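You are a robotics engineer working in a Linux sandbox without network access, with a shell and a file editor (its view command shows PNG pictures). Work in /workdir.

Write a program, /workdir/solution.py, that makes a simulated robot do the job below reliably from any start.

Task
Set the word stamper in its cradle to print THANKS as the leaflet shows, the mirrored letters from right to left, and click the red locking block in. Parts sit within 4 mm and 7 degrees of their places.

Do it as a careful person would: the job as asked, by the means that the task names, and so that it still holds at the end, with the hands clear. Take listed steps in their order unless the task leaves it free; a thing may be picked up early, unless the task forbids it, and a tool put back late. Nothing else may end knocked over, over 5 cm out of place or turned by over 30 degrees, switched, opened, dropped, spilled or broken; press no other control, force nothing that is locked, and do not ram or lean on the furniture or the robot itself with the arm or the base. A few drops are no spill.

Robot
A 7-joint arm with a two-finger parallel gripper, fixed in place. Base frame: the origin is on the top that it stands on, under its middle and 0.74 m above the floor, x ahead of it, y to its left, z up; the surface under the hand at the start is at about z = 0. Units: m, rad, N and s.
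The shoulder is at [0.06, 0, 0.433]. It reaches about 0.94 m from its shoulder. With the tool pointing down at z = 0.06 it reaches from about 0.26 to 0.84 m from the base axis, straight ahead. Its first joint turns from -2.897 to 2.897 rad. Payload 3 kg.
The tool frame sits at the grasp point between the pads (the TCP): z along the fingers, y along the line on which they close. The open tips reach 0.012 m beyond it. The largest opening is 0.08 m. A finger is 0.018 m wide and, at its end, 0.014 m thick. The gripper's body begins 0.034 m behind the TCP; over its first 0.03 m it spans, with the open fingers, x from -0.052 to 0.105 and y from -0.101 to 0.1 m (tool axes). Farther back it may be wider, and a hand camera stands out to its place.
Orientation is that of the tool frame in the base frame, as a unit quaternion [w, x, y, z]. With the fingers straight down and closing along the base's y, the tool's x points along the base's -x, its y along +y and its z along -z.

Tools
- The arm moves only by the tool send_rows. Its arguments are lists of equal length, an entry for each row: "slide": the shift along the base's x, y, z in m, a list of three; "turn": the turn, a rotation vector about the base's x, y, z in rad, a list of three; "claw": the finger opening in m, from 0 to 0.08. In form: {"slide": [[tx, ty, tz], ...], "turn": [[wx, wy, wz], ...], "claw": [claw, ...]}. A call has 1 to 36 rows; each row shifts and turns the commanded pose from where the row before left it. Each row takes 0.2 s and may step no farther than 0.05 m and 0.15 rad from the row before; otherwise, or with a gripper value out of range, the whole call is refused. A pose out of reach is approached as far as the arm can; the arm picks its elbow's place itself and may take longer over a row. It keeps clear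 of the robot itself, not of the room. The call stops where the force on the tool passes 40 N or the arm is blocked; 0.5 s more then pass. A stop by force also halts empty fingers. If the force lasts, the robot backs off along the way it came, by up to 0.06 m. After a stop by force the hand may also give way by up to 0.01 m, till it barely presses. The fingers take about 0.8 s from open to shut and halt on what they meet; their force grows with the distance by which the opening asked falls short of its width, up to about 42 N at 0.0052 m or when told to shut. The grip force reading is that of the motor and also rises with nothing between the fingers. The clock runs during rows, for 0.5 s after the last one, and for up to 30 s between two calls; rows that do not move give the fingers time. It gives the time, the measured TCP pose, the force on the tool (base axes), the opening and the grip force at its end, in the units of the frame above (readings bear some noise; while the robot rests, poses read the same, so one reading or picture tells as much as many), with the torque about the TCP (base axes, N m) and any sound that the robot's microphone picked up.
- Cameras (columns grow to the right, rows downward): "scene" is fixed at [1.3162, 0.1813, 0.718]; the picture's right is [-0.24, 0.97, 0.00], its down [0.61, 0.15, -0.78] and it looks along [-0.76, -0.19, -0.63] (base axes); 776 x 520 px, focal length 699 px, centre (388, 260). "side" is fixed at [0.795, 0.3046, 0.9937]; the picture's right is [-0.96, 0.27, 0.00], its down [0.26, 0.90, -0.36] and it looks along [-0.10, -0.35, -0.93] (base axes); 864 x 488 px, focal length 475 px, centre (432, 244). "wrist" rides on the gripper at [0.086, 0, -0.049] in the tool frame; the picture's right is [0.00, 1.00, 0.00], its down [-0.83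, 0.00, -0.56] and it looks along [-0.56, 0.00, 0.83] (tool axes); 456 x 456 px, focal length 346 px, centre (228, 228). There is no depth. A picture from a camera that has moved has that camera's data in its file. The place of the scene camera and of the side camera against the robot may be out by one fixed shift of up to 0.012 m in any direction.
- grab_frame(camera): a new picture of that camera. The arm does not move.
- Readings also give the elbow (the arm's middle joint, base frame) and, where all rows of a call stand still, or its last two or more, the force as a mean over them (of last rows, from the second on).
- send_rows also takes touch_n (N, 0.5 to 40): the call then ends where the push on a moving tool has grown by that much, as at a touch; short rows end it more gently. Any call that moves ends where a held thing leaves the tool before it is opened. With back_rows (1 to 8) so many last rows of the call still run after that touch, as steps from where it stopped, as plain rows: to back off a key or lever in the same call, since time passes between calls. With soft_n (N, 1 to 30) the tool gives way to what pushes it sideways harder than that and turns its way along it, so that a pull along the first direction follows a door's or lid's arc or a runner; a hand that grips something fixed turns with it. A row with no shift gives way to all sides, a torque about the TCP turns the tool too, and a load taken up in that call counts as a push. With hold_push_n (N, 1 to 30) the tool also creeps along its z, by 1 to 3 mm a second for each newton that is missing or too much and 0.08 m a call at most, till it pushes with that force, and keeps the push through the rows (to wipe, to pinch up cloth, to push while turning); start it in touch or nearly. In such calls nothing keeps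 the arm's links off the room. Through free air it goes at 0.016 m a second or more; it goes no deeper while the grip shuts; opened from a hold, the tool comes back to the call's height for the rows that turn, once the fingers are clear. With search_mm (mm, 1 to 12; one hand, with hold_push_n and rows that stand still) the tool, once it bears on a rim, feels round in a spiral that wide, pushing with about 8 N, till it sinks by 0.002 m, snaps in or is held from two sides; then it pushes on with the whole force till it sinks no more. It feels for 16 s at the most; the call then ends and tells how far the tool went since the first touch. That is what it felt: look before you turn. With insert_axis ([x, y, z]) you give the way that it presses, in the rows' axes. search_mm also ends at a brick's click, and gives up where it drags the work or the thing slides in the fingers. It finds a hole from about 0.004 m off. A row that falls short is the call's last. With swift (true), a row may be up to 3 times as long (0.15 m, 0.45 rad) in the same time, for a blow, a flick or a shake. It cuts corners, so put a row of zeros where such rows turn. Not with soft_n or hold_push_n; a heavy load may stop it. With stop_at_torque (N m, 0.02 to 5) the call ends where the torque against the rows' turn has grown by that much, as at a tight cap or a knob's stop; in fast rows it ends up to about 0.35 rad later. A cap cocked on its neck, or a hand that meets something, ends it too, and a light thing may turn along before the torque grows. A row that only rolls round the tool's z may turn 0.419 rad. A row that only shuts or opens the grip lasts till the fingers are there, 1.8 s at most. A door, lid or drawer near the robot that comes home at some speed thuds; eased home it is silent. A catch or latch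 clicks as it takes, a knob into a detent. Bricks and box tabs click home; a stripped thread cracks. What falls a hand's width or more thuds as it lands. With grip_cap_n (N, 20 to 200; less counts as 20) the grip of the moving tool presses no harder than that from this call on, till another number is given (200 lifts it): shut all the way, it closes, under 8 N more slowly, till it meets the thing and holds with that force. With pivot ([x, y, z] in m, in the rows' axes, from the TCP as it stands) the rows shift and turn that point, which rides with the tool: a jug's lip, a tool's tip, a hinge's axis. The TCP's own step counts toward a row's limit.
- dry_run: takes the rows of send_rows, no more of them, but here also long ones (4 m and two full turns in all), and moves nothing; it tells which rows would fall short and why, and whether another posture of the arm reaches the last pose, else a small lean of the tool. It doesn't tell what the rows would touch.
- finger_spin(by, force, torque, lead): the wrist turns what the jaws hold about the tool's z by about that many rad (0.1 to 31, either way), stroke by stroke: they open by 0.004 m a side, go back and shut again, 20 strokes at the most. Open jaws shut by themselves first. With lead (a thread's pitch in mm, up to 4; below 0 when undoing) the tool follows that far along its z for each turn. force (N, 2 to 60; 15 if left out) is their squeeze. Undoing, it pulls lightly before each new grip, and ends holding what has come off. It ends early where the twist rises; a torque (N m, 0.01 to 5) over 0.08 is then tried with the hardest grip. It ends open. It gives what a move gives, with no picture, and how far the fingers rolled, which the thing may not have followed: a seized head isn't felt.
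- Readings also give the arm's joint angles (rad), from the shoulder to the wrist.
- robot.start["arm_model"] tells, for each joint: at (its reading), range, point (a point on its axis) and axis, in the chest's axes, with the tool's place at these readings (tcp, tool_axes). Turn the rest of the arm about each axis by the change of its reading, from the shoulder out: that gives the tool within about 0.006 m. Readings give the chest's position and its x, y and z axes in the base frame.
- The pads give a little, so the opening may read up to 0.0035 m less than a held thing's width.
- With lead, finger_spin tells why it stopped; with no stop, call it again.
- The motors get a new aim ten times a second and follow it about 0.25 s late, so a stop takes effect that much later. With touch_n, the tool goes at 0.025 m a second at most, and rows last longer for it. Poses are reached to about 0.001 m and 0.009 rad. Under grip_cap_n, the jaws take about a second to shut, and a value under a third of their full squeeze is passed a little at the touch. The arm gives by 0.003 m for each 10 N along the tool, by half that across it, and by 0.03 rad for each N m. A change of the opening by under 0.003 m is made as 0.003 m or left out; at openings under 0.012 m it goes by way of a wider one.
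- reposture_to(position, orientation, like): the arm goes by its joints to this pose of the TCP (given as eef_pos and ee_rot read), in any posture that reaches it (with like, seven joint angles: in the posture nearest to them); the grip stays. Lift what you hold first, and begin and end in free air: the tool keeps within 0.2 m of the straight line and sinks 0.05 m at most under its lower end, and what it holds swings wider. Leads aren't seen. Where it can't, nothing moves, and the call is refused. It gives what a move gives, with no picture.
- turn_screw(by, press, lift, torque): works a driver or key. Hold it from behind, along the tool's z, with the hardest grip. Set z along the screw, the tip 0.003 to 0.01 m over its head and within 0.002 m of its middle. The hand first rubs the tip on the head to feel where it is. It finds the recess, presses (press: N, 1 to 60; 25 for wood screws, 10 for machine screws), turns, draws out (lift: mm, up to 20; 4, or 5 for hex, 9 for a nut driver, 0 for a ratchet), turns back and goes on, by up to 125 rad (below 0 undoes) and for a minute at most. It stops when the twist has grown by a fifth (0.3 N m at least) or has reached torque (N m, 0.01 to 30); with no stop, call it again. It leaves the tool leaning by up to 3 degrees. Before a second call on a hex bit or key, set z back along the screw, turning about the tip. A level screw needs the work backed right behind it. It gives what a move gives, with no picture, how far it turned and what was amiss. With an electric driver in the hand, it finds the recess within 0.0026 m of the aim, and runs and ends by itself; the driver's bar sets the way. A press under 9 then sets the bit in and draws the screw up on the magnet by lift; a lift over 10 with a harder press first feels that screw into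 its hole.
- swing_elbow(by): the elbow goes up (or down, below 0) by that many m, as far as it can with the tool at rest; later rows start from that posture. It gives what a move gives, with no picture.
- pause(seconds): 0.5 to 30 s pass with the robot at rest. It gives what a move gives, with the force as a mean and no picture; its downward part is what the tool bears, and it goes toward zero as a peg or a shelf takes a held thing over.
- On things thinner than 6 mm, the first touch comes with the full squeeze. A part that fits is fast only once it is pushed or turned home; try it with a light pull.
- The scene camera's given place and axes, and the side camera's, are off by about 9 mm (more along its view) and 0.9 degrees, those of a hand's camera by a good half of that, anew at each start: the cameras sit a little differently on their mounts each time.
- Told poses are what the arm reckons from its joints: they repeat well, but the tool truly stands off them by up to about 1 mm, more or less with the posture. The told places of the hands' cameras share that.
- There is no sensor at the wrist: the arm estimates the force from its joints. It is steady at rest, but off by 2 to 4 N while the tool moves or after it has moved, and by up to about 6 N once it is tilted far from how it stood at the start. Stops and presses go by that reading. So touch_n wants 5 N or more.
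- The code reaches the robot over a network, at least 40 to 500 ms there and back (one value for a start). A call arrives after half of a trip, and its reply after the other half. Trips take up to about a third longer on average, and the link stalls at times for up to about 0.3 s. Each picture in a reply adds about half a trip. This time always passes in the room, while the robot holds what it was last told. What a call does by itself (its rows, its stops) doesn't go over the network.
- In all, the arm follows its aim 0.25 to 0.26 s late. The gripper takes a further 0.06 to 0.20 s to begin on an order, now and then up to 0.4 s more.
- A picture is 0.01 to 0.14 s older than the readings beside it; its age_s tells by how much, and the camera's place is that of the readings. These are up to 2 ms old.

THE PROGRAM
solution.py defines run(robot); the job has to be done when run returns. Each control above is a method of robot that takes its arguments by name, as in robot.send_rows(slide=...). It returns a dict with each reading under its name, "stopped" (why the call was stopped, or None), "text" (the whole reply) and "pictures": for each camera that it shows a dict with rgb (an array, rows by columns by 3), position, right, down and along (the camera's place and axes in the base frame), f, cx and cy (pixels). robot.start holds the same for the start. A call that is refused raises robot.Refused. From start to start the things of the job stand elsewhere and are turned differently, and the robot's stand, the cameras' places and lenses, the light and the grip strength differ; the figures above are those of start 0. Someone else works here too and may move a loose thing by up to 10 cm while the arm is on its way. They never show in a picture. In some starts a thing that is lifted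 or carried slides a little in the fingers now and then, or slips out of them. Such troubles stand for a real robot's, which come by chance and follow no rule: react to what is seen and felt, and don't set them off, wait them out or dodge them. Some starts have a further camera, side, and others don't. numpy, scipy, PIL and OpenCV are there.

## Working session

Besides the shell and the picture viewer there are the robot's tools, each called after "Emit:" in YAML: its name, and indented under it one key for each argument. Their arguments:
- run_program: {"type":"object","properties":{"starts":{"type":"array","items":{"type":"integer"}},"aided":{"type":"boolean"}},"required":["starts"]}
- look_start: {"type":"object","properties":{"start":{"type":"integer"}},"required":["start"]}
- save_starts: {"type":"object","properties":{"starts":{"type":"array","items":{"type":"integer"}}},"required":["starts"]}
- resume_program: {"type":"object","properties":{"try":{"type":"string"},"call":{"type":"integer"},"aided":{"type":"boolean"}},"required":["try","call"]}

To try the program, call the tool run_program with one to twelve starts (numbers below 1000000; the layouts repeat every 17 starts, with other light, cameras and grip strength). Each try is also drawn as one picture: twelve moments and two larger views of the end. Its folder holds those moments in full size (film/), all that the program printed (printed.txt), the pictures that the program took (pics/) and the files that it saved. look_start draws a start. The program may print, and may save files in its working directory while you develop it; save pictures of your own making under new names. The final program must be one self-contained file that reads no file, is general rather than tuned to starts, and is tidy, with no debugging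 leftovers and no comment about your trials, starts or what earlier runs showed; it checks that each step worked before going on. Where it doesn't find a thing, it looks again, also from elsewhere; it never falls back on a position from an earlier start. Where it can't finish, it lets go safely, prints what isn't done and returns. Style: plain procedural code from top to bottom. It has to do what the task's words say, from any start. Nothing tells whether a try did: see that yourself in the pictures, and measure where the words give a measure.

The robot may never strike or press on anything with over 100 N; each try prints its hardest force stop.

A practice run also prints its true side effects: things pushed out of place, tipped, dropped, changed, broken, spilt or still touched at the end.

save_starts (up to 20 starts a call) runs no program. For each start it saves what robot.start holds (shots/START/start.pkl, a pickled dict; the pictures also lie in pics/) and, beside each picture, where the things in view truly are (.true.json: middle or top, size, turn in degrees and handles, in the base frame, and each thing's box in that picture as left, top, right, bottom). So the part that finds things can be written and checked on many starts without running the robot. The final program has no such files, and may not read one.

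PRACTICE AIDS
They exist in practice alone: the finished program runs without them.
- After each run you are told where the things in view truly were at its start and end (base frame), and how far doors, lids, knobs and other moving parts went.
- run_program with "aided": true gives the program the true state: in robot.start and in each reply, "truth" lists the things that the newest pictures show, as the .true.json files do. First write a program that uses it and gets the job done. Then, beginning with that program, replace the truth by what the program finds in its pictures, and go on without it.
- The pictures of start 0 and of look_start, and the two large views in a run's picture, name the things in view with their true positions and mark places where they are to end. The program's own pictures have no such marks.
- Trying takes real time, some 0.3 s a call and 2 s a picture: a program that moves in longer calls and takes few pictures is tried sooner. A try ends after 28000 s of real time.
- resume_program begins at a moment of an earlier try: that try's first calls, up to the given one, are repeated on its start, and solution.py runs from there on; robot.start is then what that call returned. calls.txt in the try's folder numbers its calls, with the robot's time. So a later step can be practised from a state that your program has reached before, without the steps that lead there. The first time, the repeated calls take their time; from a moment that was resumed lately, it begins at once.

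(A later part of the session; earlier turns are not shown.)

```bash
cd /workdir; cat src/f_job.py
```

```text
# ---------------------------------------------------------------- looking

def snap(cell):
    reply = cell.robot.grab_frame(camera="wrist")
    dbg_truth(cell, reply)
    return prepare(reply["pictures"]["wrist"], cell.reply["opening"], cell.tint)


def viewpoint(cell, point, way, turn=0.0, slant=0.0):
    """The tool pose from which the camera sees a point from that far, slanting away from straight down by slant."""
    tool = flat(0, 0, polar(shifted(*point))[0] + turn) @ rigid((0, 0.598 - slant, 0)) @ DOWN
    eye = tool @ cell.mount
    return shifted(*(point - eye[:3, 2] * way - eye[:3, 3])) @ tool


def survey(cell):
    """Finds the cradle and the leaflet from high up, starting where the room's camera points."""
    scene = cell.robot.start["pictures"]["scene"]
    position, along = np.array(scene["position"]), np.array(scene["along"])
    bearing = polar(shifted(*(position - along * position[2] / along[2])))[0]
    move(cell, raised(cell.aim, max(0.0, 0.42 - cell.aim[2, 3])), 0.025)
    pics, cradle, leaflet = [], None, None
    for side, radius, way in ((0, 0.55, 0.6), (0, 0.4, 0.45), (0, 0.7, 0.45), (-0.35, 0.55, 0.6), (0.35, 0.55, 0.6),
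                              (-0.8, 0.55, 0.6), (0.8, 0.55, 0.6)):
        if len(pics) >= 3 and leaflet is not None:
            break
        goal = viewpoint(cell, from_polar(bearing + side, radius, 0)[:3, 3], way, slant=0.1 + 0.15 * (radius > 0.6))
        follow(cell, route(cell.aim, goal, 0.36) + [goal] * 2)
        pics.append(snap(cell))
        cell.tint = pics[0].tint
        if cradle is None:
            cradle = find_cradle(pics[-1], cell.mount)
            bearing = bearing if cradle is None else polar(cradle)[0]
        for pic in pics if cradle is not None else []:
            leaflet = find_leaflet(pic, cell.mount, cradle) if leaflet is None else leaflet
    if leaflet is None:
        raise Trouble("the cradle and the leaflet were not found")
    cell.cradle = cradle @ flat(0, 0, np.pi * (cradle[:3, 0] @ leaflet[:3, 0] < 0))
    cell.leaflet = leaflet
    return pics


def measure_camera(cell, pics):
    """Looks at the cradle from all round to learn where the camera really sits on the hand."""
    views = list(pics)
    for aside, way, turn, slant in ((0, 0.24, 0, 0.0), (0.06, 0.24, 0, 0.6), (-0.06, 0.24, 0, 0.6), (0, 0.16, 0, 0.6),
                                    (0, 0.2, 90, 0.3), (0, 0.22, 180, 0.45), (0.05, 0.24, 180, 0.7), (0, 0.16, 180, 0.6)):
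        if travel(cell, viewpoint(cell, apply(cell.cradle, (0, aside, 0.015)), way, turn * DEG, slant)):
            views.append(snap(cell))
    first_guess = cell.cradle
    for rough in (True, False, False):
        sightings = [(pic.tool, sight_cradle(pic, cell.mount, cell.cradle, rough)) for pic in views]
        sightings = [sighting for sighting in sightings if sighting[1] is not None]
        if len(sightings) < 5:
            raise Trouble("the cradle could not be measured")
        cell.mount, cell.cradle, misfit = calibrate(sightings, first_guess)
    dbg('mount', v6(inv(CAMERA) @ cell.mount), 'cradle', v6(cell.cradle), len(sightings), misfit * 1000)
    cell.leaflet = fit_leaflet(pics, cell.mount, cell.leaflet)[0]
    cell.overviews = pics
    for pic in pics:
        take_stock(cell, pic)


def look_at(cell, point, way, turns=(0, 180, 90, -90)):
    """A picture of a point from that far, as nearly from above as the hand gets there; None where it doesn't."""
    for slant, turn in itertools.product((0.15, 0.35, 0.6, -0.1), turns):
        if travel(cell, viewpoint(cell, point, way, turn * DEG, slant)):
            return snap(cell)
    return None


def search(cell, name):
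    """Looks for a loose thing, first round where it last was, then all over the bench, and closely at what may be it."""
    move(cell, raised(cell.aim, max(0.0, 0.16 - cell.aim[2, 3])), 0.02)
    set_claw(cell, 0.08)
    views = []
    if name in cell.poses:
        last = cell.poses[name][:3, 3]
        views += [(last, 0.3, (0, 180)), (last, 0.3, (90, 180)), (last, 0.42, (0,))]
    views += [(from_polar(polar(cell.cradle)[0] + side, radius, 0)[:3, 3], 0.42, (0,)) for side, radius in (
        (0, 0.3), (-0.35, 0.5), (-0.25, 0.75), (0, 0.75), (0.25, 0.75), (0.35, 0.5), (0, 0.55), (0.7, 0.35), (-0.7, 0.35))]
    examined = []
    for view in views:
        pic = look_at(cell, *view)
        seen, places = take_stock(cell, pic, name) if pic else ((), [])
        dbg('search', name, view[0], seen, places)
        for place in sorted(places, key=lambda place: np.linalg.norm(place - view[0]))[:3]:
            if name not in seen and sum(np.linalg.norm(place - other) < 0.02 for other in examined) < 2:
                examined.append(place)
                for turns in ((0, 90, -90), (180, 90, -90), (90, -90)):
                    pic = None if name in seen else look_at(cell, place, 0.18, turns)
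                    seen = take_stock(cell, pic, name)[0] if pic else seen
        if name in seen:
            return
    raise Trouble(f"the {title(name)} was not found")


def title(name):
    return f"letter {name}" if name in GLYPHS else {"lock": "locking block", "channel": "channel"}[name]


def track(cell, pics, name, doubt):
    """Whether the pictures show a loose thing within doubt of where it was; if so, its pose is brought up to date."""
    pose = cell.poses[name]
    slack = ON_BENCH * [1, 1, len(pics) ** 2, 1, 1, 1]
    spans, cover = spans_for(pics[-1], cell.mount, pose, min(doubt, 2.5 * MM)), standing(cell, [name])
    pose, found = best_of(refine(pics, cell.mount, MODELS[name], pose @ shifted(x), spans, slack, cover=cover)
                          for x in ((-doubt, 0, doubt) if doubt > 2.5 * MM else (0,)))
    dbg('track', name, round(found, 2), v6(inv(cell.poses[name]) @ pose))
    if found > 0.5:
        cell.poses[name] = pose
    return found > 0.5


def measure_hold(cell, pic):
    """Finds whether the held thing has slid between the fingers. Gives False where its edges aren't found."""
    axes, before = pic.tool[:3, :3], pic.tool @ cell.in_hand
    firm = np.array([0.3 * MM, 0.3 * MM, 0.3 * MM, 0.002, 0.002, 0.002])
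    loose = np.array([2 * MM, 0.3 * MM, 4 * MM, 0.002, 0.08, 0.002])
    pose, found = refine([pic], cell.mount, cell.looks, before, (2, 2), firm, axes)
    dbg('hold', cell.held, round(found, 2), v6(inv(pic.tool) @ pose @ inv(cell.in_hand)))
    if found < 0.8:
        guesses = [pic.tool @ rigid((0, pitch, 0), (0, 0, z * MM)) @ cell.in_hand
                   for z, pitch in itertools.product((-4, -2, 0, 2, 4, 6, 8), (-0.12, 0, 0.12))]
        pose, better = best_of(refine([pic], cell.mount, cell.looks, guess, (4, 3, 2, 2), loose, axes) for guess in guesses)
        dbg('   slid?', round(better, 2), v6(inv(pic.tool) @ pose @ inv(cell.in_hand)))
        if better > max(found + 0.12, 0.45):
            cell.in_hand, found = inv(pic.tool) @ pose, better
    return found > 0.33


def measure_seat(cell, pic, name):
    """Brings the pose of the cradle or of the seated channel up to date. Gives False where it isn't in its place."""
    load = [solids(pic.tool @ cell.in_hand, bulk(cell.held))] if cell.held else []
    if name == "cradle":
        slack = np.array([2 * MM, 2 * MM, 0.3 * MM, 0.001, 0.001, 0.01])
        pose, found = refine([pic], cell.mount, CRADLE, cell.cradle, (4, 3, 2, 2), slack, cover=joined(load))
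        dbg('seat', name, round(found, 2), v6(inv(cell.cradle) @ pose))
        cell.cradle = pose if found > 0.45 else cell.cradle
    else:
        slack = np.array([3 * MM, 3 * MM, 0.5 * MM, 0.004, 0.002, 0.03])
        cover = joined(load + [standing(cell, cell.poses.keys() - (cell.seated - {"channel"}))])
        before, seat = cell.poses["channel"], seat_of(cell, "channel")
        local = inv(seat) @ before
        fits = []
        for guess in [flat(*local[:2, 3], heading(local))] + [shifted(x * MM) for x in (0, -1.5, 1.5, -3, 3)]:
            if best_of(fits)[1] < 0.7:
                fits.append(refine([pic], cell.mount, CHANNEL, seat @ guess, (6, 4, 3, 2, 2), slack, seat[:3, :3], cover))
        pose, found = best_of(fits)
        dbg('seat', name, round(found, 2), v6(inv(before) @ pose))
        for seated in cell.seated if found > 0.45 else ():
            cell.poses[seated] = pose @ inv(before) @ cell.poses[seated]
    return found > 0.45


# ---------------------------------------------------------------- choosing grips

SEAT_DEPTH = {"channel": 18 * MM}
GRIP_HEIGHT = 24.5 * MM


def seat_of(cell, name):
    """The pose in which a thing is to end."""
    if name == "channel":
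        return cell.cradle @ shifted(z=SLOT[0, 2])
    half = MODELS[name].parts[0][1]
    edge = TROUGH[1, 0] - 20.15 * MM * (WORD + "#").index(name if name in WORD else "#")
    along = edge - 10.1 * MM if name in WORD else (edge + TROUGH[0, 0]) / 2
    return cell.poses["channel"] @ shifted(along, 0, TROUGH[0, 2] + half[2])


def fitting_turns(cell, name):
    """The turns after which a thing fits as well. The lock's top and foot look alike till it has been tried."""
    return alike(name) if name != "lock" else HALF_TURNS[:2] if cell.lock_tried else HALF_TURNS


def upright(cell, name, pose):
    return any((pose @ turn)[2, 2] > 0.9 for turn in fitting_turns(cell, name))


def level_frames(name, pose):
    """Frames on the bench under a thing, with z up and y along a line on which the fingers can close on it."""
    axes = [1] if name == "channel" else [axis for axis in range(3) if abs(pose[2, axis]) < 0.5]
    return [(flat(*pose[:2, 3], np.arctan2(pose[1, axis], pose[0, axis]) + side * np.pi / 2), axis)
            for axis in axes for side in (-1, 1)]


def width_of(name, axis):
    return 2 * MODELS[name].parts[-1][1, axis]


def free_opening(tool, width, others):
    """The opening with which the hand can come in to this grip untouched, or None."""
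    for spare, room in ((14, 4), (8, 2), (5, 0.5)):
        if all(clearance(backed(tool, way), width + spare * MM, others) > room * MM for way in (0, 0.02, 0.045, 0.07)):
            return width + spare * MM
    return None


def awkwardness(tool):
    arm = posture(tool)
    if arm is None:
        return np.inf
    twist, bend, roll = abs(arm.joints[4]), arm.joints[5], abs(arm.joints[6] + WRIST_MIDDLE)
    return 0.3 * twist + 2 * max(0, 0.15 - bend) + 0.1 * roll + max(0, roll - 2.2) + max(0, 1 - arm.spare / 0.02)


def direct_grips(cell, name, pose):
    """Grips from which a thing that stands upright can go straight to its seat: cost, pose, tool pose and width."""
    if name == "channel":
        grips = [(abs(x) / 30 + abs(lean) / 30, flat(x * MM, 0, turn, 0.04) @ rigid((0, lean * DEG, 0)) @ DOWN)
                 for x in (0, 15, -15, 30, -30) for turn in (0, np.pi) for lean in (0, 10, -10, 20, -20)]
    else:
        point = shifted(-(2.5 if name in WORD else 4) * MM, 0, GRIP_HEIGHT - MODELS[name].parts[0][1, 2])
        seen_from_free_side = in_reach(seat_of(cell, name) @ point @ DOWN)
        grips = [(0, point @ flat(0, 0, 0 if seen_from_free_side else np.pi) @ DOWN)]
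    for same, (cost, grip) in itertools.product(fitting_turns(cell, name), grips):
        if (pose @ same)[2, 2] > 0.9:
            cost += awkwardness(pose @ same @ grip) + awkwardness(seat_of(cell, name) @ grip)
            yield cost, pose @ same, pose @ same @ grip, width_of(name, 1), None


def spots(cell, name):
    """Free places on the bench, well within reach, the roomiest first."""
    others, found = standing(cell, [name]), []
    for side, radius in itertools.product(np.arange(-0.4, 0.41, 0.05), np.arange(0.5, 0.72, 0.03)):
        spot = from_polar(polar(cell.cradle)[0] + side, radius, 0) @ inv(DOWN)
        ring = apply(spot, [[(0.07 * np.cos(a), 0.07 * np.sin(a), 0) for a in np.arange(0, 6.2, 0.3)]])
        green = np.any([sample(pic.redness, project(pic, cell.mount, ring), 1.0) < 0.2 for pic in cell.overviews], 0)
        room = gap(solids(spot, [box(1, 1, (0, 30))]), others)
        if green.mean() > 0.85 and room > 0.045:
            found.append((min(room, 0.11) - 0.1 * abs(radius - 0.6) - 0.04 * distance(spot, cell.poses[name]), spot))
    return [spot for _, spot in sorted(found, key=lambda entry: -entry[0])]


def tipping_grips(cell, name, pose):
    """Grips with which a block can be tipped on to its foot, or on to a side if it stands on its head."""
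    for (frame, axis), (lean, tip) in itertools.product(level_frames(name, pose), ((48, -80), (-32, 80))):
        quarter = frame @ rigid((0, np.sign(tip) * np.pi / 2, 0)) @ inv(frame) @ pose
        if upright(cell, name, quarter) or pose[2, 2] < -0.9:
            tool = backed(frame @ shifted(z=pose[2, 3] + 1 * MM) @ rigid((0, lean * DEG, 0)) @ DOWN, 12 * MM)
            tipped = resting(name, rigid((0, tip * DEG, 0)) @ inv(frame) @ pose)
            yield awkwardness(tool) + 0.5 * (lean < 0), pose, tool, width_of(name, axis), tipped


def shifting_grips(cell, name, pose):
    """Grips with which a thing that is hard to get at can be moved to a free place as it stands."""
    height = 0.04 if name == "channel" else max(0.017, 2 * pose[2, 3] - 6 * MM)
    offsets = (0, 20, -20, 40, -40) if name == "channel" else (0, 5, -5)
    for (frame, axis), offset, lean in itertools.product(level_frames(name, pose), offsets, range(-30, 41, 10)):
        tool = frame @ shifted(offset * MM, 0, height + abs(lean) * 0.03 * MM) @ rigid((0, lean * DEG, 0)) @ DOWN
        cost = awkwardness(tool) + abs(lean) / 30 + abs(offset / max(offsets))
        yield cost, pose, tool, width_of(name, axis), inv(frame) @ pose


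def plans(cell, name, pose, places, may_shift=True):
    """The workable next moves for a thing, best first: the grip on it, the opening, its width, and where it goes."""
    others = standing(cell, [name])
    for kind in [direct_grips if upright(cell, name, pose) else tipping_grips] + [shifting_grips] * may_shift:
        for cost, start, tool, width, stance in sorted(kind(cell, name, pose), key=lambda option: option[0]):
            opening = free_opening(tool, width, others) if cost < np.inf else None
            if opening is None:
                continue
            plan = SimpleNamespace(pose=start, grip=inv(start) @ tool, opening=opening, width=width, goal=None)
            if stance is not None:
                plan.goal = free_goal(cell, name, plan, stance, places, kind is shifting_grips)
            if stance is None or plan.goal is not None:
                yield plan


def free_goal(cell, name, plan, stance, places, look_ahead):
    """Where on the bench a thing can best be set down in this stance, or None."""
    others = standing(cell, [name])
    goals = [spot @ flat(0, 0, turn * np.pi / 2) @ stance for spot in places for turn in range(4)]
    costs = [awkwardness(goal @ plan.grip) + 0.01 * rank for rank, goal in enumerate(goals)]
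    for k in np.argsort(costs):
        if (costs[k] < np.inf and free_opening(goals[k] @ plan.grip, plan.width + 2 * MM, others)
                and gap(solids(goals[k], bulk(name)), others) > 8 * MM
                and (not look_ahead or any(plans(cell, name, goals[k], places, False)))):
            return goals[k]
    return None


# ---------------------------------------------------------------- handling

def pick(cell, name):
    """Takes a thing up. Gives the plan that goes with the grip, or None where it has to be tried afresh."""
    for plan in itertools.islice(plans(cell, name, cell.poses[name], spots(cell, name)[:8]), 8):
        dbg('plan', name, polar(plan.pose @ plan.grip).round(2), plan.opening, plan.goal is not None and polar(plan.goal @ plan.grip).round(2))
        set_claw(cell, plan.opening)
        tool = plan.pose @ plan.grip
        if travel(cell, backed(tool, 0.07)) and arm_can(cell, straight(cell.aim, tool)):
            break
    else:
        raise Trouble(f"the hand finds no way to the {title(name)}")
    pic = snap(cell)
    if name not in take_stock(cell, pic)[0] and not track(cell, [pic], name, 4 * MM):
        raise Lost
    pose = cell.poses[name] = nearest_like(name, cell.poses[name], plan.pose)
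    if distance(pose, plan.pose) > 12 * MM or angle_between(pose, plan.pose) > 15 * DEG:
        return None
    others = standing(cell, [name])
    if min(clearance(backed(pose @ plan.grip, way), plan.opening, others) for way in (0, 0.03)) < 0:
        return None
    line_up(cell, backed(pose @ plan.grip, 0.032), (1.5, 1.5, 1.5))
    close_up = snap(cell)
    if not track(cell, [close_up], name, 2 * MM):
        move(cell, backed(cell.aim, 0.04))
        raise Lost
    track(cell, [pic, close_up], name, 1 * MM)
    return plan if grip(cell, name, plan) else None


def grip(cell, name, plan):
    """Goes in, shuts the hand, and lifts the thing a little if it feels as wide as it should. Gives True if so."""
    pose = cell.poses[name]
    touched = not move(cell, pose @ plan.grip, 0.005, touch_n=9)
    if not touched:
        set_claw(cell, 0.0)
    width = cell.reply["opening"]
    dbg('grip', name, width, cell.reply["grasp_force"], cell.reply["wrist_force"], v6(inv(pose @ plan.grip) @ cell.tool))
    missed = touched or not -3.5 * MM < width - plan.width < 1.5 * MM
    if name in WORD and plan.goal is None:
        cell.letter_widths += [width] * (not missed)
    rolled = (name == "lock" and not missed and plan.width > 0.02
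              and (abs(plan.grip[1, 1]) > 0.7) != (width > np.median(cell.letter_widths) - 0.5 * MM))
    if missed or rolled:
        dbg('NO GRIP', missed, rolled, width)
        set_claw(cell, plan.opening)
        move(cell, backed(cell.aim, 0.06))
        if missed:
            raise Lost
        cell.poses[name], cell.lock_tried = pose @ QUARTER_ROLL, False
        return False
    offset = (inv(cell.tool) @ pose @ plan.grip)[:3, 3] * [1, 0, 1]
    cell.held, cell.in_hand = name, shifted(*offset) @ inv(plan.grip)
    pic = snap(cell)
    cell.looks = likeness(pic, cell.mount, name, pic.tool @ cell.in_hand)
    move(cell, raised(cell.aim, 0.02), 0.008)
    dbg_drop(cell)
    return True


def let_go(cell):
    """Opens the hand a little and draws it back along the fingers."""
    cell.poses[cell.held] = cell.tool @ cell.in_hand
    cell.held = None
    set_claw(cell, cell.reply["opening"] + 12 * MM)
    move(cell, backed(cell.aim, 0.02), 0.008)
    move(cell, backed(cell.aim, 0.05))


def settled(name, pose):
    """The pose into which a thing sinks from this one when it is let go on the bench."""
    axis = np.argmax(np.abs(pose[2, :3]))
    turn = Rotation.align_vectors([UP], [pose[:3, axis] * np.sign(pose[2, axis])])[0].as_matrix()
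    return resting(name, rigid(turn @ pose[:3, :3], pose[:3, 3]))


def put_down(cell, goal):
    """Sets the held thing down on the bench in this pose. Gives False where the hand doesn't get there."""
    name = cell.held
    if not travel(cell, raised(goal @ inv(cell.in_hand), 0.03)):
        return False
    measure_hold(cell, snap(cell))
    tool = resting(name, goal) @ inv(cell.in_hand)
    if clearance(tool, cell.reply["opening"], standing(cell, [name])) < 0:
        tool = resting(name, cell.aim @ cell.in_hand) @ inv(cell.in_hand)
    move(cell, raised(tool, 7 * MM), 0.008)
    move(cell, raised(tool, -1 * MM), 0.0015, touch_n=6)
    let_go(cell)
    cell.poses[name] = settled(name, cell.poses[name])
    return True


def put_aside(cell):
    """Sets the held thing down as it stands, on the best free place; failing that, on what is under it."""
    name = cell.held
    pose = cell.tool @ cell.in_hand
    plan = SimpleNamespace(grip=inv(cell.in_hand), width=cell.reply["opening"])
    stance = settled(name, inv(flat(*pose[:2, 3], heading(cell.tool))) @ pose)
    places = spots(cell, name)
    for look_ahead in (True, False):
        goal = free_goal(cell, name, plan, stance, places[:8] if look_ahead else places, look_ahead)
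        if goal is not None and put_down(cell, goal):
            return
    move(cell, resting(name, cell.aim @ cell.in_hand) @ inv(cell.in_hand), 0.005, touch_n=6)
    let_go(cell)


def insert(cell):
    """Lines the held thing up over its seat by sight and lowers it in. Gives True where it went down."""
    name = cell.held
    host, depth = ("cradle", 18 * MM) if name == "channel" else ("channel", 10 * MM)
    apart = 0.0 if name == "channel" else -2.2 * MM
    tries = {"channel": (0, 0, -1.8, 1.8), "lock": (0.6, 1.3, 0, 2.0, -0.8)}.get(name, (-2.2, -2.2, -4))

    def tool_for(height, along):
        return seat_of(cell, name) @ shifted(along, 0, height) @ inv(cell.in_hand)

    if not travel(cell, tool_for(depth + 0.03, apart)):
        return False
    for along in np.array(tries) * MM:
        for height, aside in ((depth + 7 * MM, min(apart, along)), (depth + 2.5 * MM, along)):
            pic = snap(cell)
            if not (measure_hold(cell, pic) and measure_seat(cell, pic, host)):
                return False
            line_up(cell, tool_for(height, aside), (0.6, 0.45, 1.0))
        move(cell, tool_for(2.5 * MM, along), 0.002, touch_n=7)
        dbg('down', cell.reply["stopped"] is None, v6(inv(seat_of(cell, name)) @ cell.tool @ cell.in_hand), cell.reply["wrist_force"])
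        if (inv(seat_of(cell, name)) @ cell.tool @ cell.in_hand)[2, 3] < depth - 4 * MM:
            move(cell, tool_for(-0.3 * MM, 0 if name in WORD else along), 0.001, touch_n=7)
            dbg('home', cell.reply["stopped"] is None, v6(inv(seat_of(cell, name)) @ cell.tool @ cell.in_hand), cell.reply["wrist_force"])
            return True
        move(cell, tool_for(depth + 0.012, along), 0.005)
    return False


def press_home(cell):
    """Pushes straight down, a little harder each time, and eases off. Gives True where the lock was heard to take."""
    start = cell.tool
    for _ in range(14):
        if clicked(cell) or cell.reply["wrist_force"][2] > 31:
            break
        drift = (start - cell.tool)[:2, 3] * 0.7
        move(cell, shifted(*drift, -1.5 * MM) @ cell.aim, 0.001, touch_n=30)
        dbg('press', v6(inv(start) @ cell.tool), cell.reply["wrist_force"])
    move(cell, raised(start, cell.tool[2, 3] - start[2, 3]), 0.002, touch_n=30)
    return clicked(cell)


def clicked(cell):
    return any("snap" in sound or "click" in sound for sound in cell.sounds)


def in_its_seat(cell, pic, name):
    """Whether the picture shows a thing in its place, the right way round."""
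    seat = seat_of(cell, name)
    if name == "channel":
        pose, right = cell.poses[name], shows_red_end(pic, cell.mount, cell.poses[name])
    else:
        slack = np.array([3 * MM, 0.7 * MM, 2 * MM, 0.03, 0.05, 0.03])
        pose, found = refine([pic], cell.mount, MODELS[name], seat, (5, 4, 3, 2, 2), slack, seat[:3, :3],
                             standing(cell, [name]))
        score, read, _ = read_face(pic, cell.mount, pose @ GLYPH_FACE, 1, GLYPHS)
        right = found > 0.45 and (name == "lock" or read == name and score > 0.6)
        dbg('   check', name, round(found, 2), read, round(score, 2))
    dbg('   seated', name, right, v6(inv(seat) @ pose))
    cell.poses[name] = pose
    return right and distance(pose, seat) < 3.5 * MM and angle_between(pose, seat) < 6 * DEG


def set_in_place(cell, name):
    """One go at a thing: to its seat if it can go straight there, else to a place and stance from which it can."""
    plan = pick(cell, name)
    if plan is None or plan.goal is not None and put_down(cell, plan.goal):
        return
    cell.sounds.clear()
    if plan.goal is not None or not insert(cell):
        put_aside(cell)
    elif name == "lock" and not press_home(cell):
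        move(cell, raised(cell.aim, 0.016), 0.003, touch_n=15)
        move(cell, raised(cell.aim, 0.02))
        put_aside(cell)
        cell.poses[name], cell.lock_tried = cell.poses[name] @ HALF_TURNS[3], True
        dbg('NO CLICK')
    else:
        let_go(cell)
        cell.seated.add(name)
        pic = snap(cell)
        if not (measure_seat(cell, pic, "channel") and in_its_seat(cell, pic, name)):
            dbg('NOT SEATED', name)


def run(robot):
    cell = SimpleNamespace(robot=robot, claw=0.08, mount=CAMERA, tint=None, cradle=None, leaflet=None, overviews=[],
                           poses={}, seated=set(), sounds=[], held=None, in_hand=None, looks=None, lock_tried=False,
                           letter_widths=[])
    note(cell, robot.start)
    cell.aim = cell.tool
    try:
        measure_camera(cell, survey(cell))
        for name in ["channel", *WORD, "lock"]:
            lost = name not in cell.poses
            for _ in range(30):
                try:
                    if lost:
                        search(cell, name)
                    set_in_place(cell, name)
                    lost = False
                except Lost:
                    dbg('LOST', name)
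                    lost = True
                if name in cell.seated:
                    break
            else:
                raise Trouble(f"the {title(name)} is not in its place")
        pic = look_at(cell, apply(cell.cradle, (0, 0, 0.07)), 0.2)
        measure_seat(cell, pic, "channel")
        dbg('FINAL', [in_its_seat(cell, pic, name) for name in ["channel", *WORD, "lock"]], cell.reply["time"])
    except Trouble as why:
        print("Not done:", why)
```

```bash
cd /workdir; cat dbg.py dv.py lg.sh ed.py build.py; ls runs; ls shots; cat t18.py t19.py t20.py
```

```text
import json, time
_LOG = []
def v6(T): return np.r_[T[:3,3]*1000,rotvec(T)/DEG].round(1)
_N = [0]
def dbg(*a):
    with np.printoptions(precision=3, suppress=True, linewidth=250):
        with open('log.txt', 'a') as f: print(f'[{_N[0]}]', *a, file=f)
def dbg_truth(cell, reply):
    _N[0] += 1
    with open('snaps.jsonl', 'a') as f:
        print(json.dumps(dict(n=_N[0], time=reply.get('time'), opening=cell.reply['opening'], held=cell.held, in_hand=None if cell.in_hand is None else cell.in_hand.tolist(),
              mount=cell.mount.tolist(), cradle=None if cell.cradle is None else cell.cradle.tolist(), leaflet=None if cell.leaflet is None else cell.leaflet.tolist(),
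              seated=sorted(cell.seated), poses={k: v.tolist() for k, v in cell.poses.items()}, truth=reply.get('truth'), joints=cell.reply['joint angles'])), file=f)
def dbg_drop(cell):
    pass
import glob,json,pickle,sys,time
def dbg(*a): print(*a)
for _f in sorted(glob.glob('/workdir/src/[a-e]_*.py')): exec(compile(open(_f).read(),_f,'exec'))
from mont import mont
np.set_printoptions(precision=2,suppress=True,linewidth=170)
def load(f,opening=0.08,tint=None):
    d=json.load(open(f.replace('.png','.json'))); d['rgb']=cv2.imread(f)[:,:,::-1].copy(); p=prepare(d,opening,tint); p.file=f; p.rgb=d['rgb']; return p
def v6(T): return np.r_[T[:3,3]*1000,rotvec(T)/DEG]
def draw(pic,mount,items,z=2,cover=None):
    im=cv2.resize(np.uint8(pic.rgb[:,:,::-1]),None,fx=z,fy=z,interpolation=cv2.INTER_CUBIC)
    for model,pose in items:
        eye=(pic.tool@mount)[:3,3];P=apply(pose,model.points)[::2]
        ok=~hidden(P,eye,solids(pose,model.walls))
        for u in project(pic,mount,P[ok]):
            if np.abs(u).max()<2000: cv2.circle(im,tuple((((u+.5)*z-.5)*16).astype(int)),10,(255,0,255),-1,cv2.LINE_AA,4)
    return im
def tpose(t):
    c=t['centre'];return flat(c[0],c[1],t['yaw']*DEG)

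def loadrun(d):
    F=sorted(glob.glob(d+'/pics/*wrist.png'))[1:];t=load(F[0]).tint
    return [load(f,tint=t) for f in F]
def tname(n): return 'lock' if 'locking' in n else 'channel' if 'channel' in n else n.split()[1].upper() if n.startswith('letter') else None
def tthing(t):
    n=tname(t['name']);o=tpose(t)
    return o@(rigid((0,np.pi/2,0),(0,0,.008)) if n=='lock' else shifted(.004) if n=='channel' else shifted(z=.0128))
def snaps(d):
    S=[json.loads(l) for l in open(d+'/snaps.jsonl')];F=sorted(glob.glob(d+'/pics/*wrist.png'),key=lambda f:int(f.split('/')[-1].split('_')[0]));F=F[len(F)-len(S):]
    t=load(F[0]).tint;out={}
    for s,f in zip(S,F):
        c=SimpleNamespace(**s);c.mount=np.array(c.mount);c.tint=t;c.file=f;c.seated=set(c.seated);c.poses={k:np.array(v) for k,v in c.poses.items()}
        for k in ('cradle','leaflet','in_hand'):
            if getattr(c,k) is not None: setattr(c,k,np.array(getattr(c,k)))
        out[s['n']]=c
    return out
def pic_of(c): return load(c.file,c.opening,c.tint)
def bgr(p): return np.ascontiguousarray(p.rgb[:,:,::-1])
#!/bin/bash
# brief log of runs: only what is out of the ordinary
for d in "$@"; do echo "== $d"; python - $d <<'P'
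import sys,re
out=[];seq=''
for l in open(sys.argv[1]+'/log.txt'):
    w=l.split(); k=w[1] if len(w)>1 else ''
    if k=='plan':
        seq+=' '+w[2][:2]+('!' if l.strip().endswith('False') else '~'); continue
    if k in('line','->','elbow','grip','press','mount','check','slid?','search','fallen') or 'changed by as' in l or 'thud' in l: continue
    if k in('seat','track') and float(w[3])>=0.55: continue
    if k=='hold' : 
        continue
    if k in('down','home') and w[2]=='True' or k=='seated' and w[3]=='True' or k=='LOST' and out and 'DROP' in out[-1]: continue
    if k=='sound': seq+=' <'+w[-1]+'>'; continue
    if 'NO CLICK' in l: seq+=' <noclick>'; continue
    if 'NO GRIP False True' in l: seq+=' <rolled>'; continue
    if k=='DROP': seq+=' <DROP>'; l=l.split(']')[0]+']'+' '.join(l.split(']')[1].split()[:6])
    out.append(re.sub(r' +',' ',l.strip())[:130])
print(seq); print('\n'.join(out[:25]))
P
done
def sub(f,a,b,n=1):
    f='/workdir/src/'+f
    s=open(f).read(); assert s.count(a)>=1,(f,a); assert n==0 or s.count(a)==n,(f,a,s.count(a)); open(f,'w').write(s.replace(a,b))
def cut(f,a,b,new):
    f='/workdir/src/'+f
    s=open(f).read(); i=s.index(a); j=s.index(b,i) if b else len(s); open(f,'w').write(s[:i]+new+s[j:])
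B,C,D,M,J='b_shapes.py','c_vision.py','d_find.py','e_motion.py','f_job.py'
import glob,sys,re
s=''.join(open(f).read() for f in sorted(glob.glob('/workdir/src/[a-z]_*.py')))
if 'final' in sys.argv:
    s=''.join(l for l in s.splitlines(True) if not l.strip().startswith('dbg'))
    assert 'dbg' not in s
else: s+=open('/workdir/dbg.py').read()
compile(s,'solution.py','exec')
open('/workdir/solution.py','w').write(s);print(len(s.splitlines()),'lines')
002_start3
003_start3
004_start3
005_start3
006_start13
006_start2
006_start8
007_start2
008_start2
009_start2
010_start2
011_start0
011_start3
011_start4
012_start3
012_start4
013_start1
013_start10
013_start4
013_start5
013_start7
013_start9
0
1
10
11
12
13
14
16
2
3
4
5
6
7
8
9
import sys
from dv import *
ims=[];lab=[]
W=int(sys.argv[1]);raw=len(sys.argv)>2 and sys.argv[2]=='raw'
for a in sys.argv[2+raw:]:
    d,ns=a.split(':');S=snaps('runs/'+d)
    for n in ns.split(','):
        c=S[int(n)];p=pic_of(c);last=S[max(S)]
        items=[(MODELS[k],v) for k,v in c.poses.items() if k!=c.held and (k not in c.seated or k=='channel')]
        if c.held: items.append((MODELS[c.held],p.tool@c.in_hand))
        if int(n)<12: items=[(LEAFLET,S[12].leaflet),(CRADLE,S[12].cradle)]
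        ims.append(cv2.resize(draw(p,last.mount,[] if raw else items,z=2),(W,W),interpolation=cv2.INTER_AREA));lab.append(d+':'+n)
mont(ims,'v/snaps.png',min(1700//W,len(ims)),None,lab)
import sys
from dv import *
d=sys.argv[1];S=snaps('runs/'+d)
for n in map(int,sys.argv[2].split(',')):
    c=S[n];p=pic_of(c);T={tname(t['name']):t for t in c.truth}
    ch=tpose(T['channel'])@shifted(.004);ch[2,3]=0.012
    bel=c.poses['channel']
    s=f"{n} chan true-bel {v6(inv(bel)@ch)[[0,1,2,5]].round(1)} "
    for k in 'THANKS':
        if k in T and k in c.seated: s+=f"{k}{apply(inv(ch),T[k]['centre'])[0]*1000:.1f} "
    if c.held: s+=f"| {c.held} true {(apply(inv(ch),T[c.held]['centre'])*1000).round(1)} yaw {T[c.held]['yaw']-T['channel']['yaw']} bel {v6(inv(bel)@p.tool@c.in_hand)[[0,1,2,5]].round(1)}"
    print(s)
import sys
from dv import *
ims=[];lab=[]
for a in sys.argv[1:]:
    d,name,ns=a.split(':');S=snaps('runs/'+d)
    for n in map(int,ns.split(',')):
        c=S[n];p=pic_of(c);t=[t for t in c.truth if tname(t['name'])==name]
        if not t: continue
        t=t[0];P=shifted(*t['centre']);s=scale_at(p,c.mount,P)*MM;u=project(p,c.mount,P[:3,3]);r=int(28*s)
        crop=lambda im:cv2.resize(cv2.getRectSubPix(im,(2*r,2*r),tuple(map(float,u))),(200,200),interpolation=cv2.INTER_CUBIC)
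        ims.append(crop(bgr(p)));lab.append(f"{d[-2:]}:{n} {s:.1f} z{t['centre'][2]}")
mont(ims,'v/f.png',8,None,lab)
```

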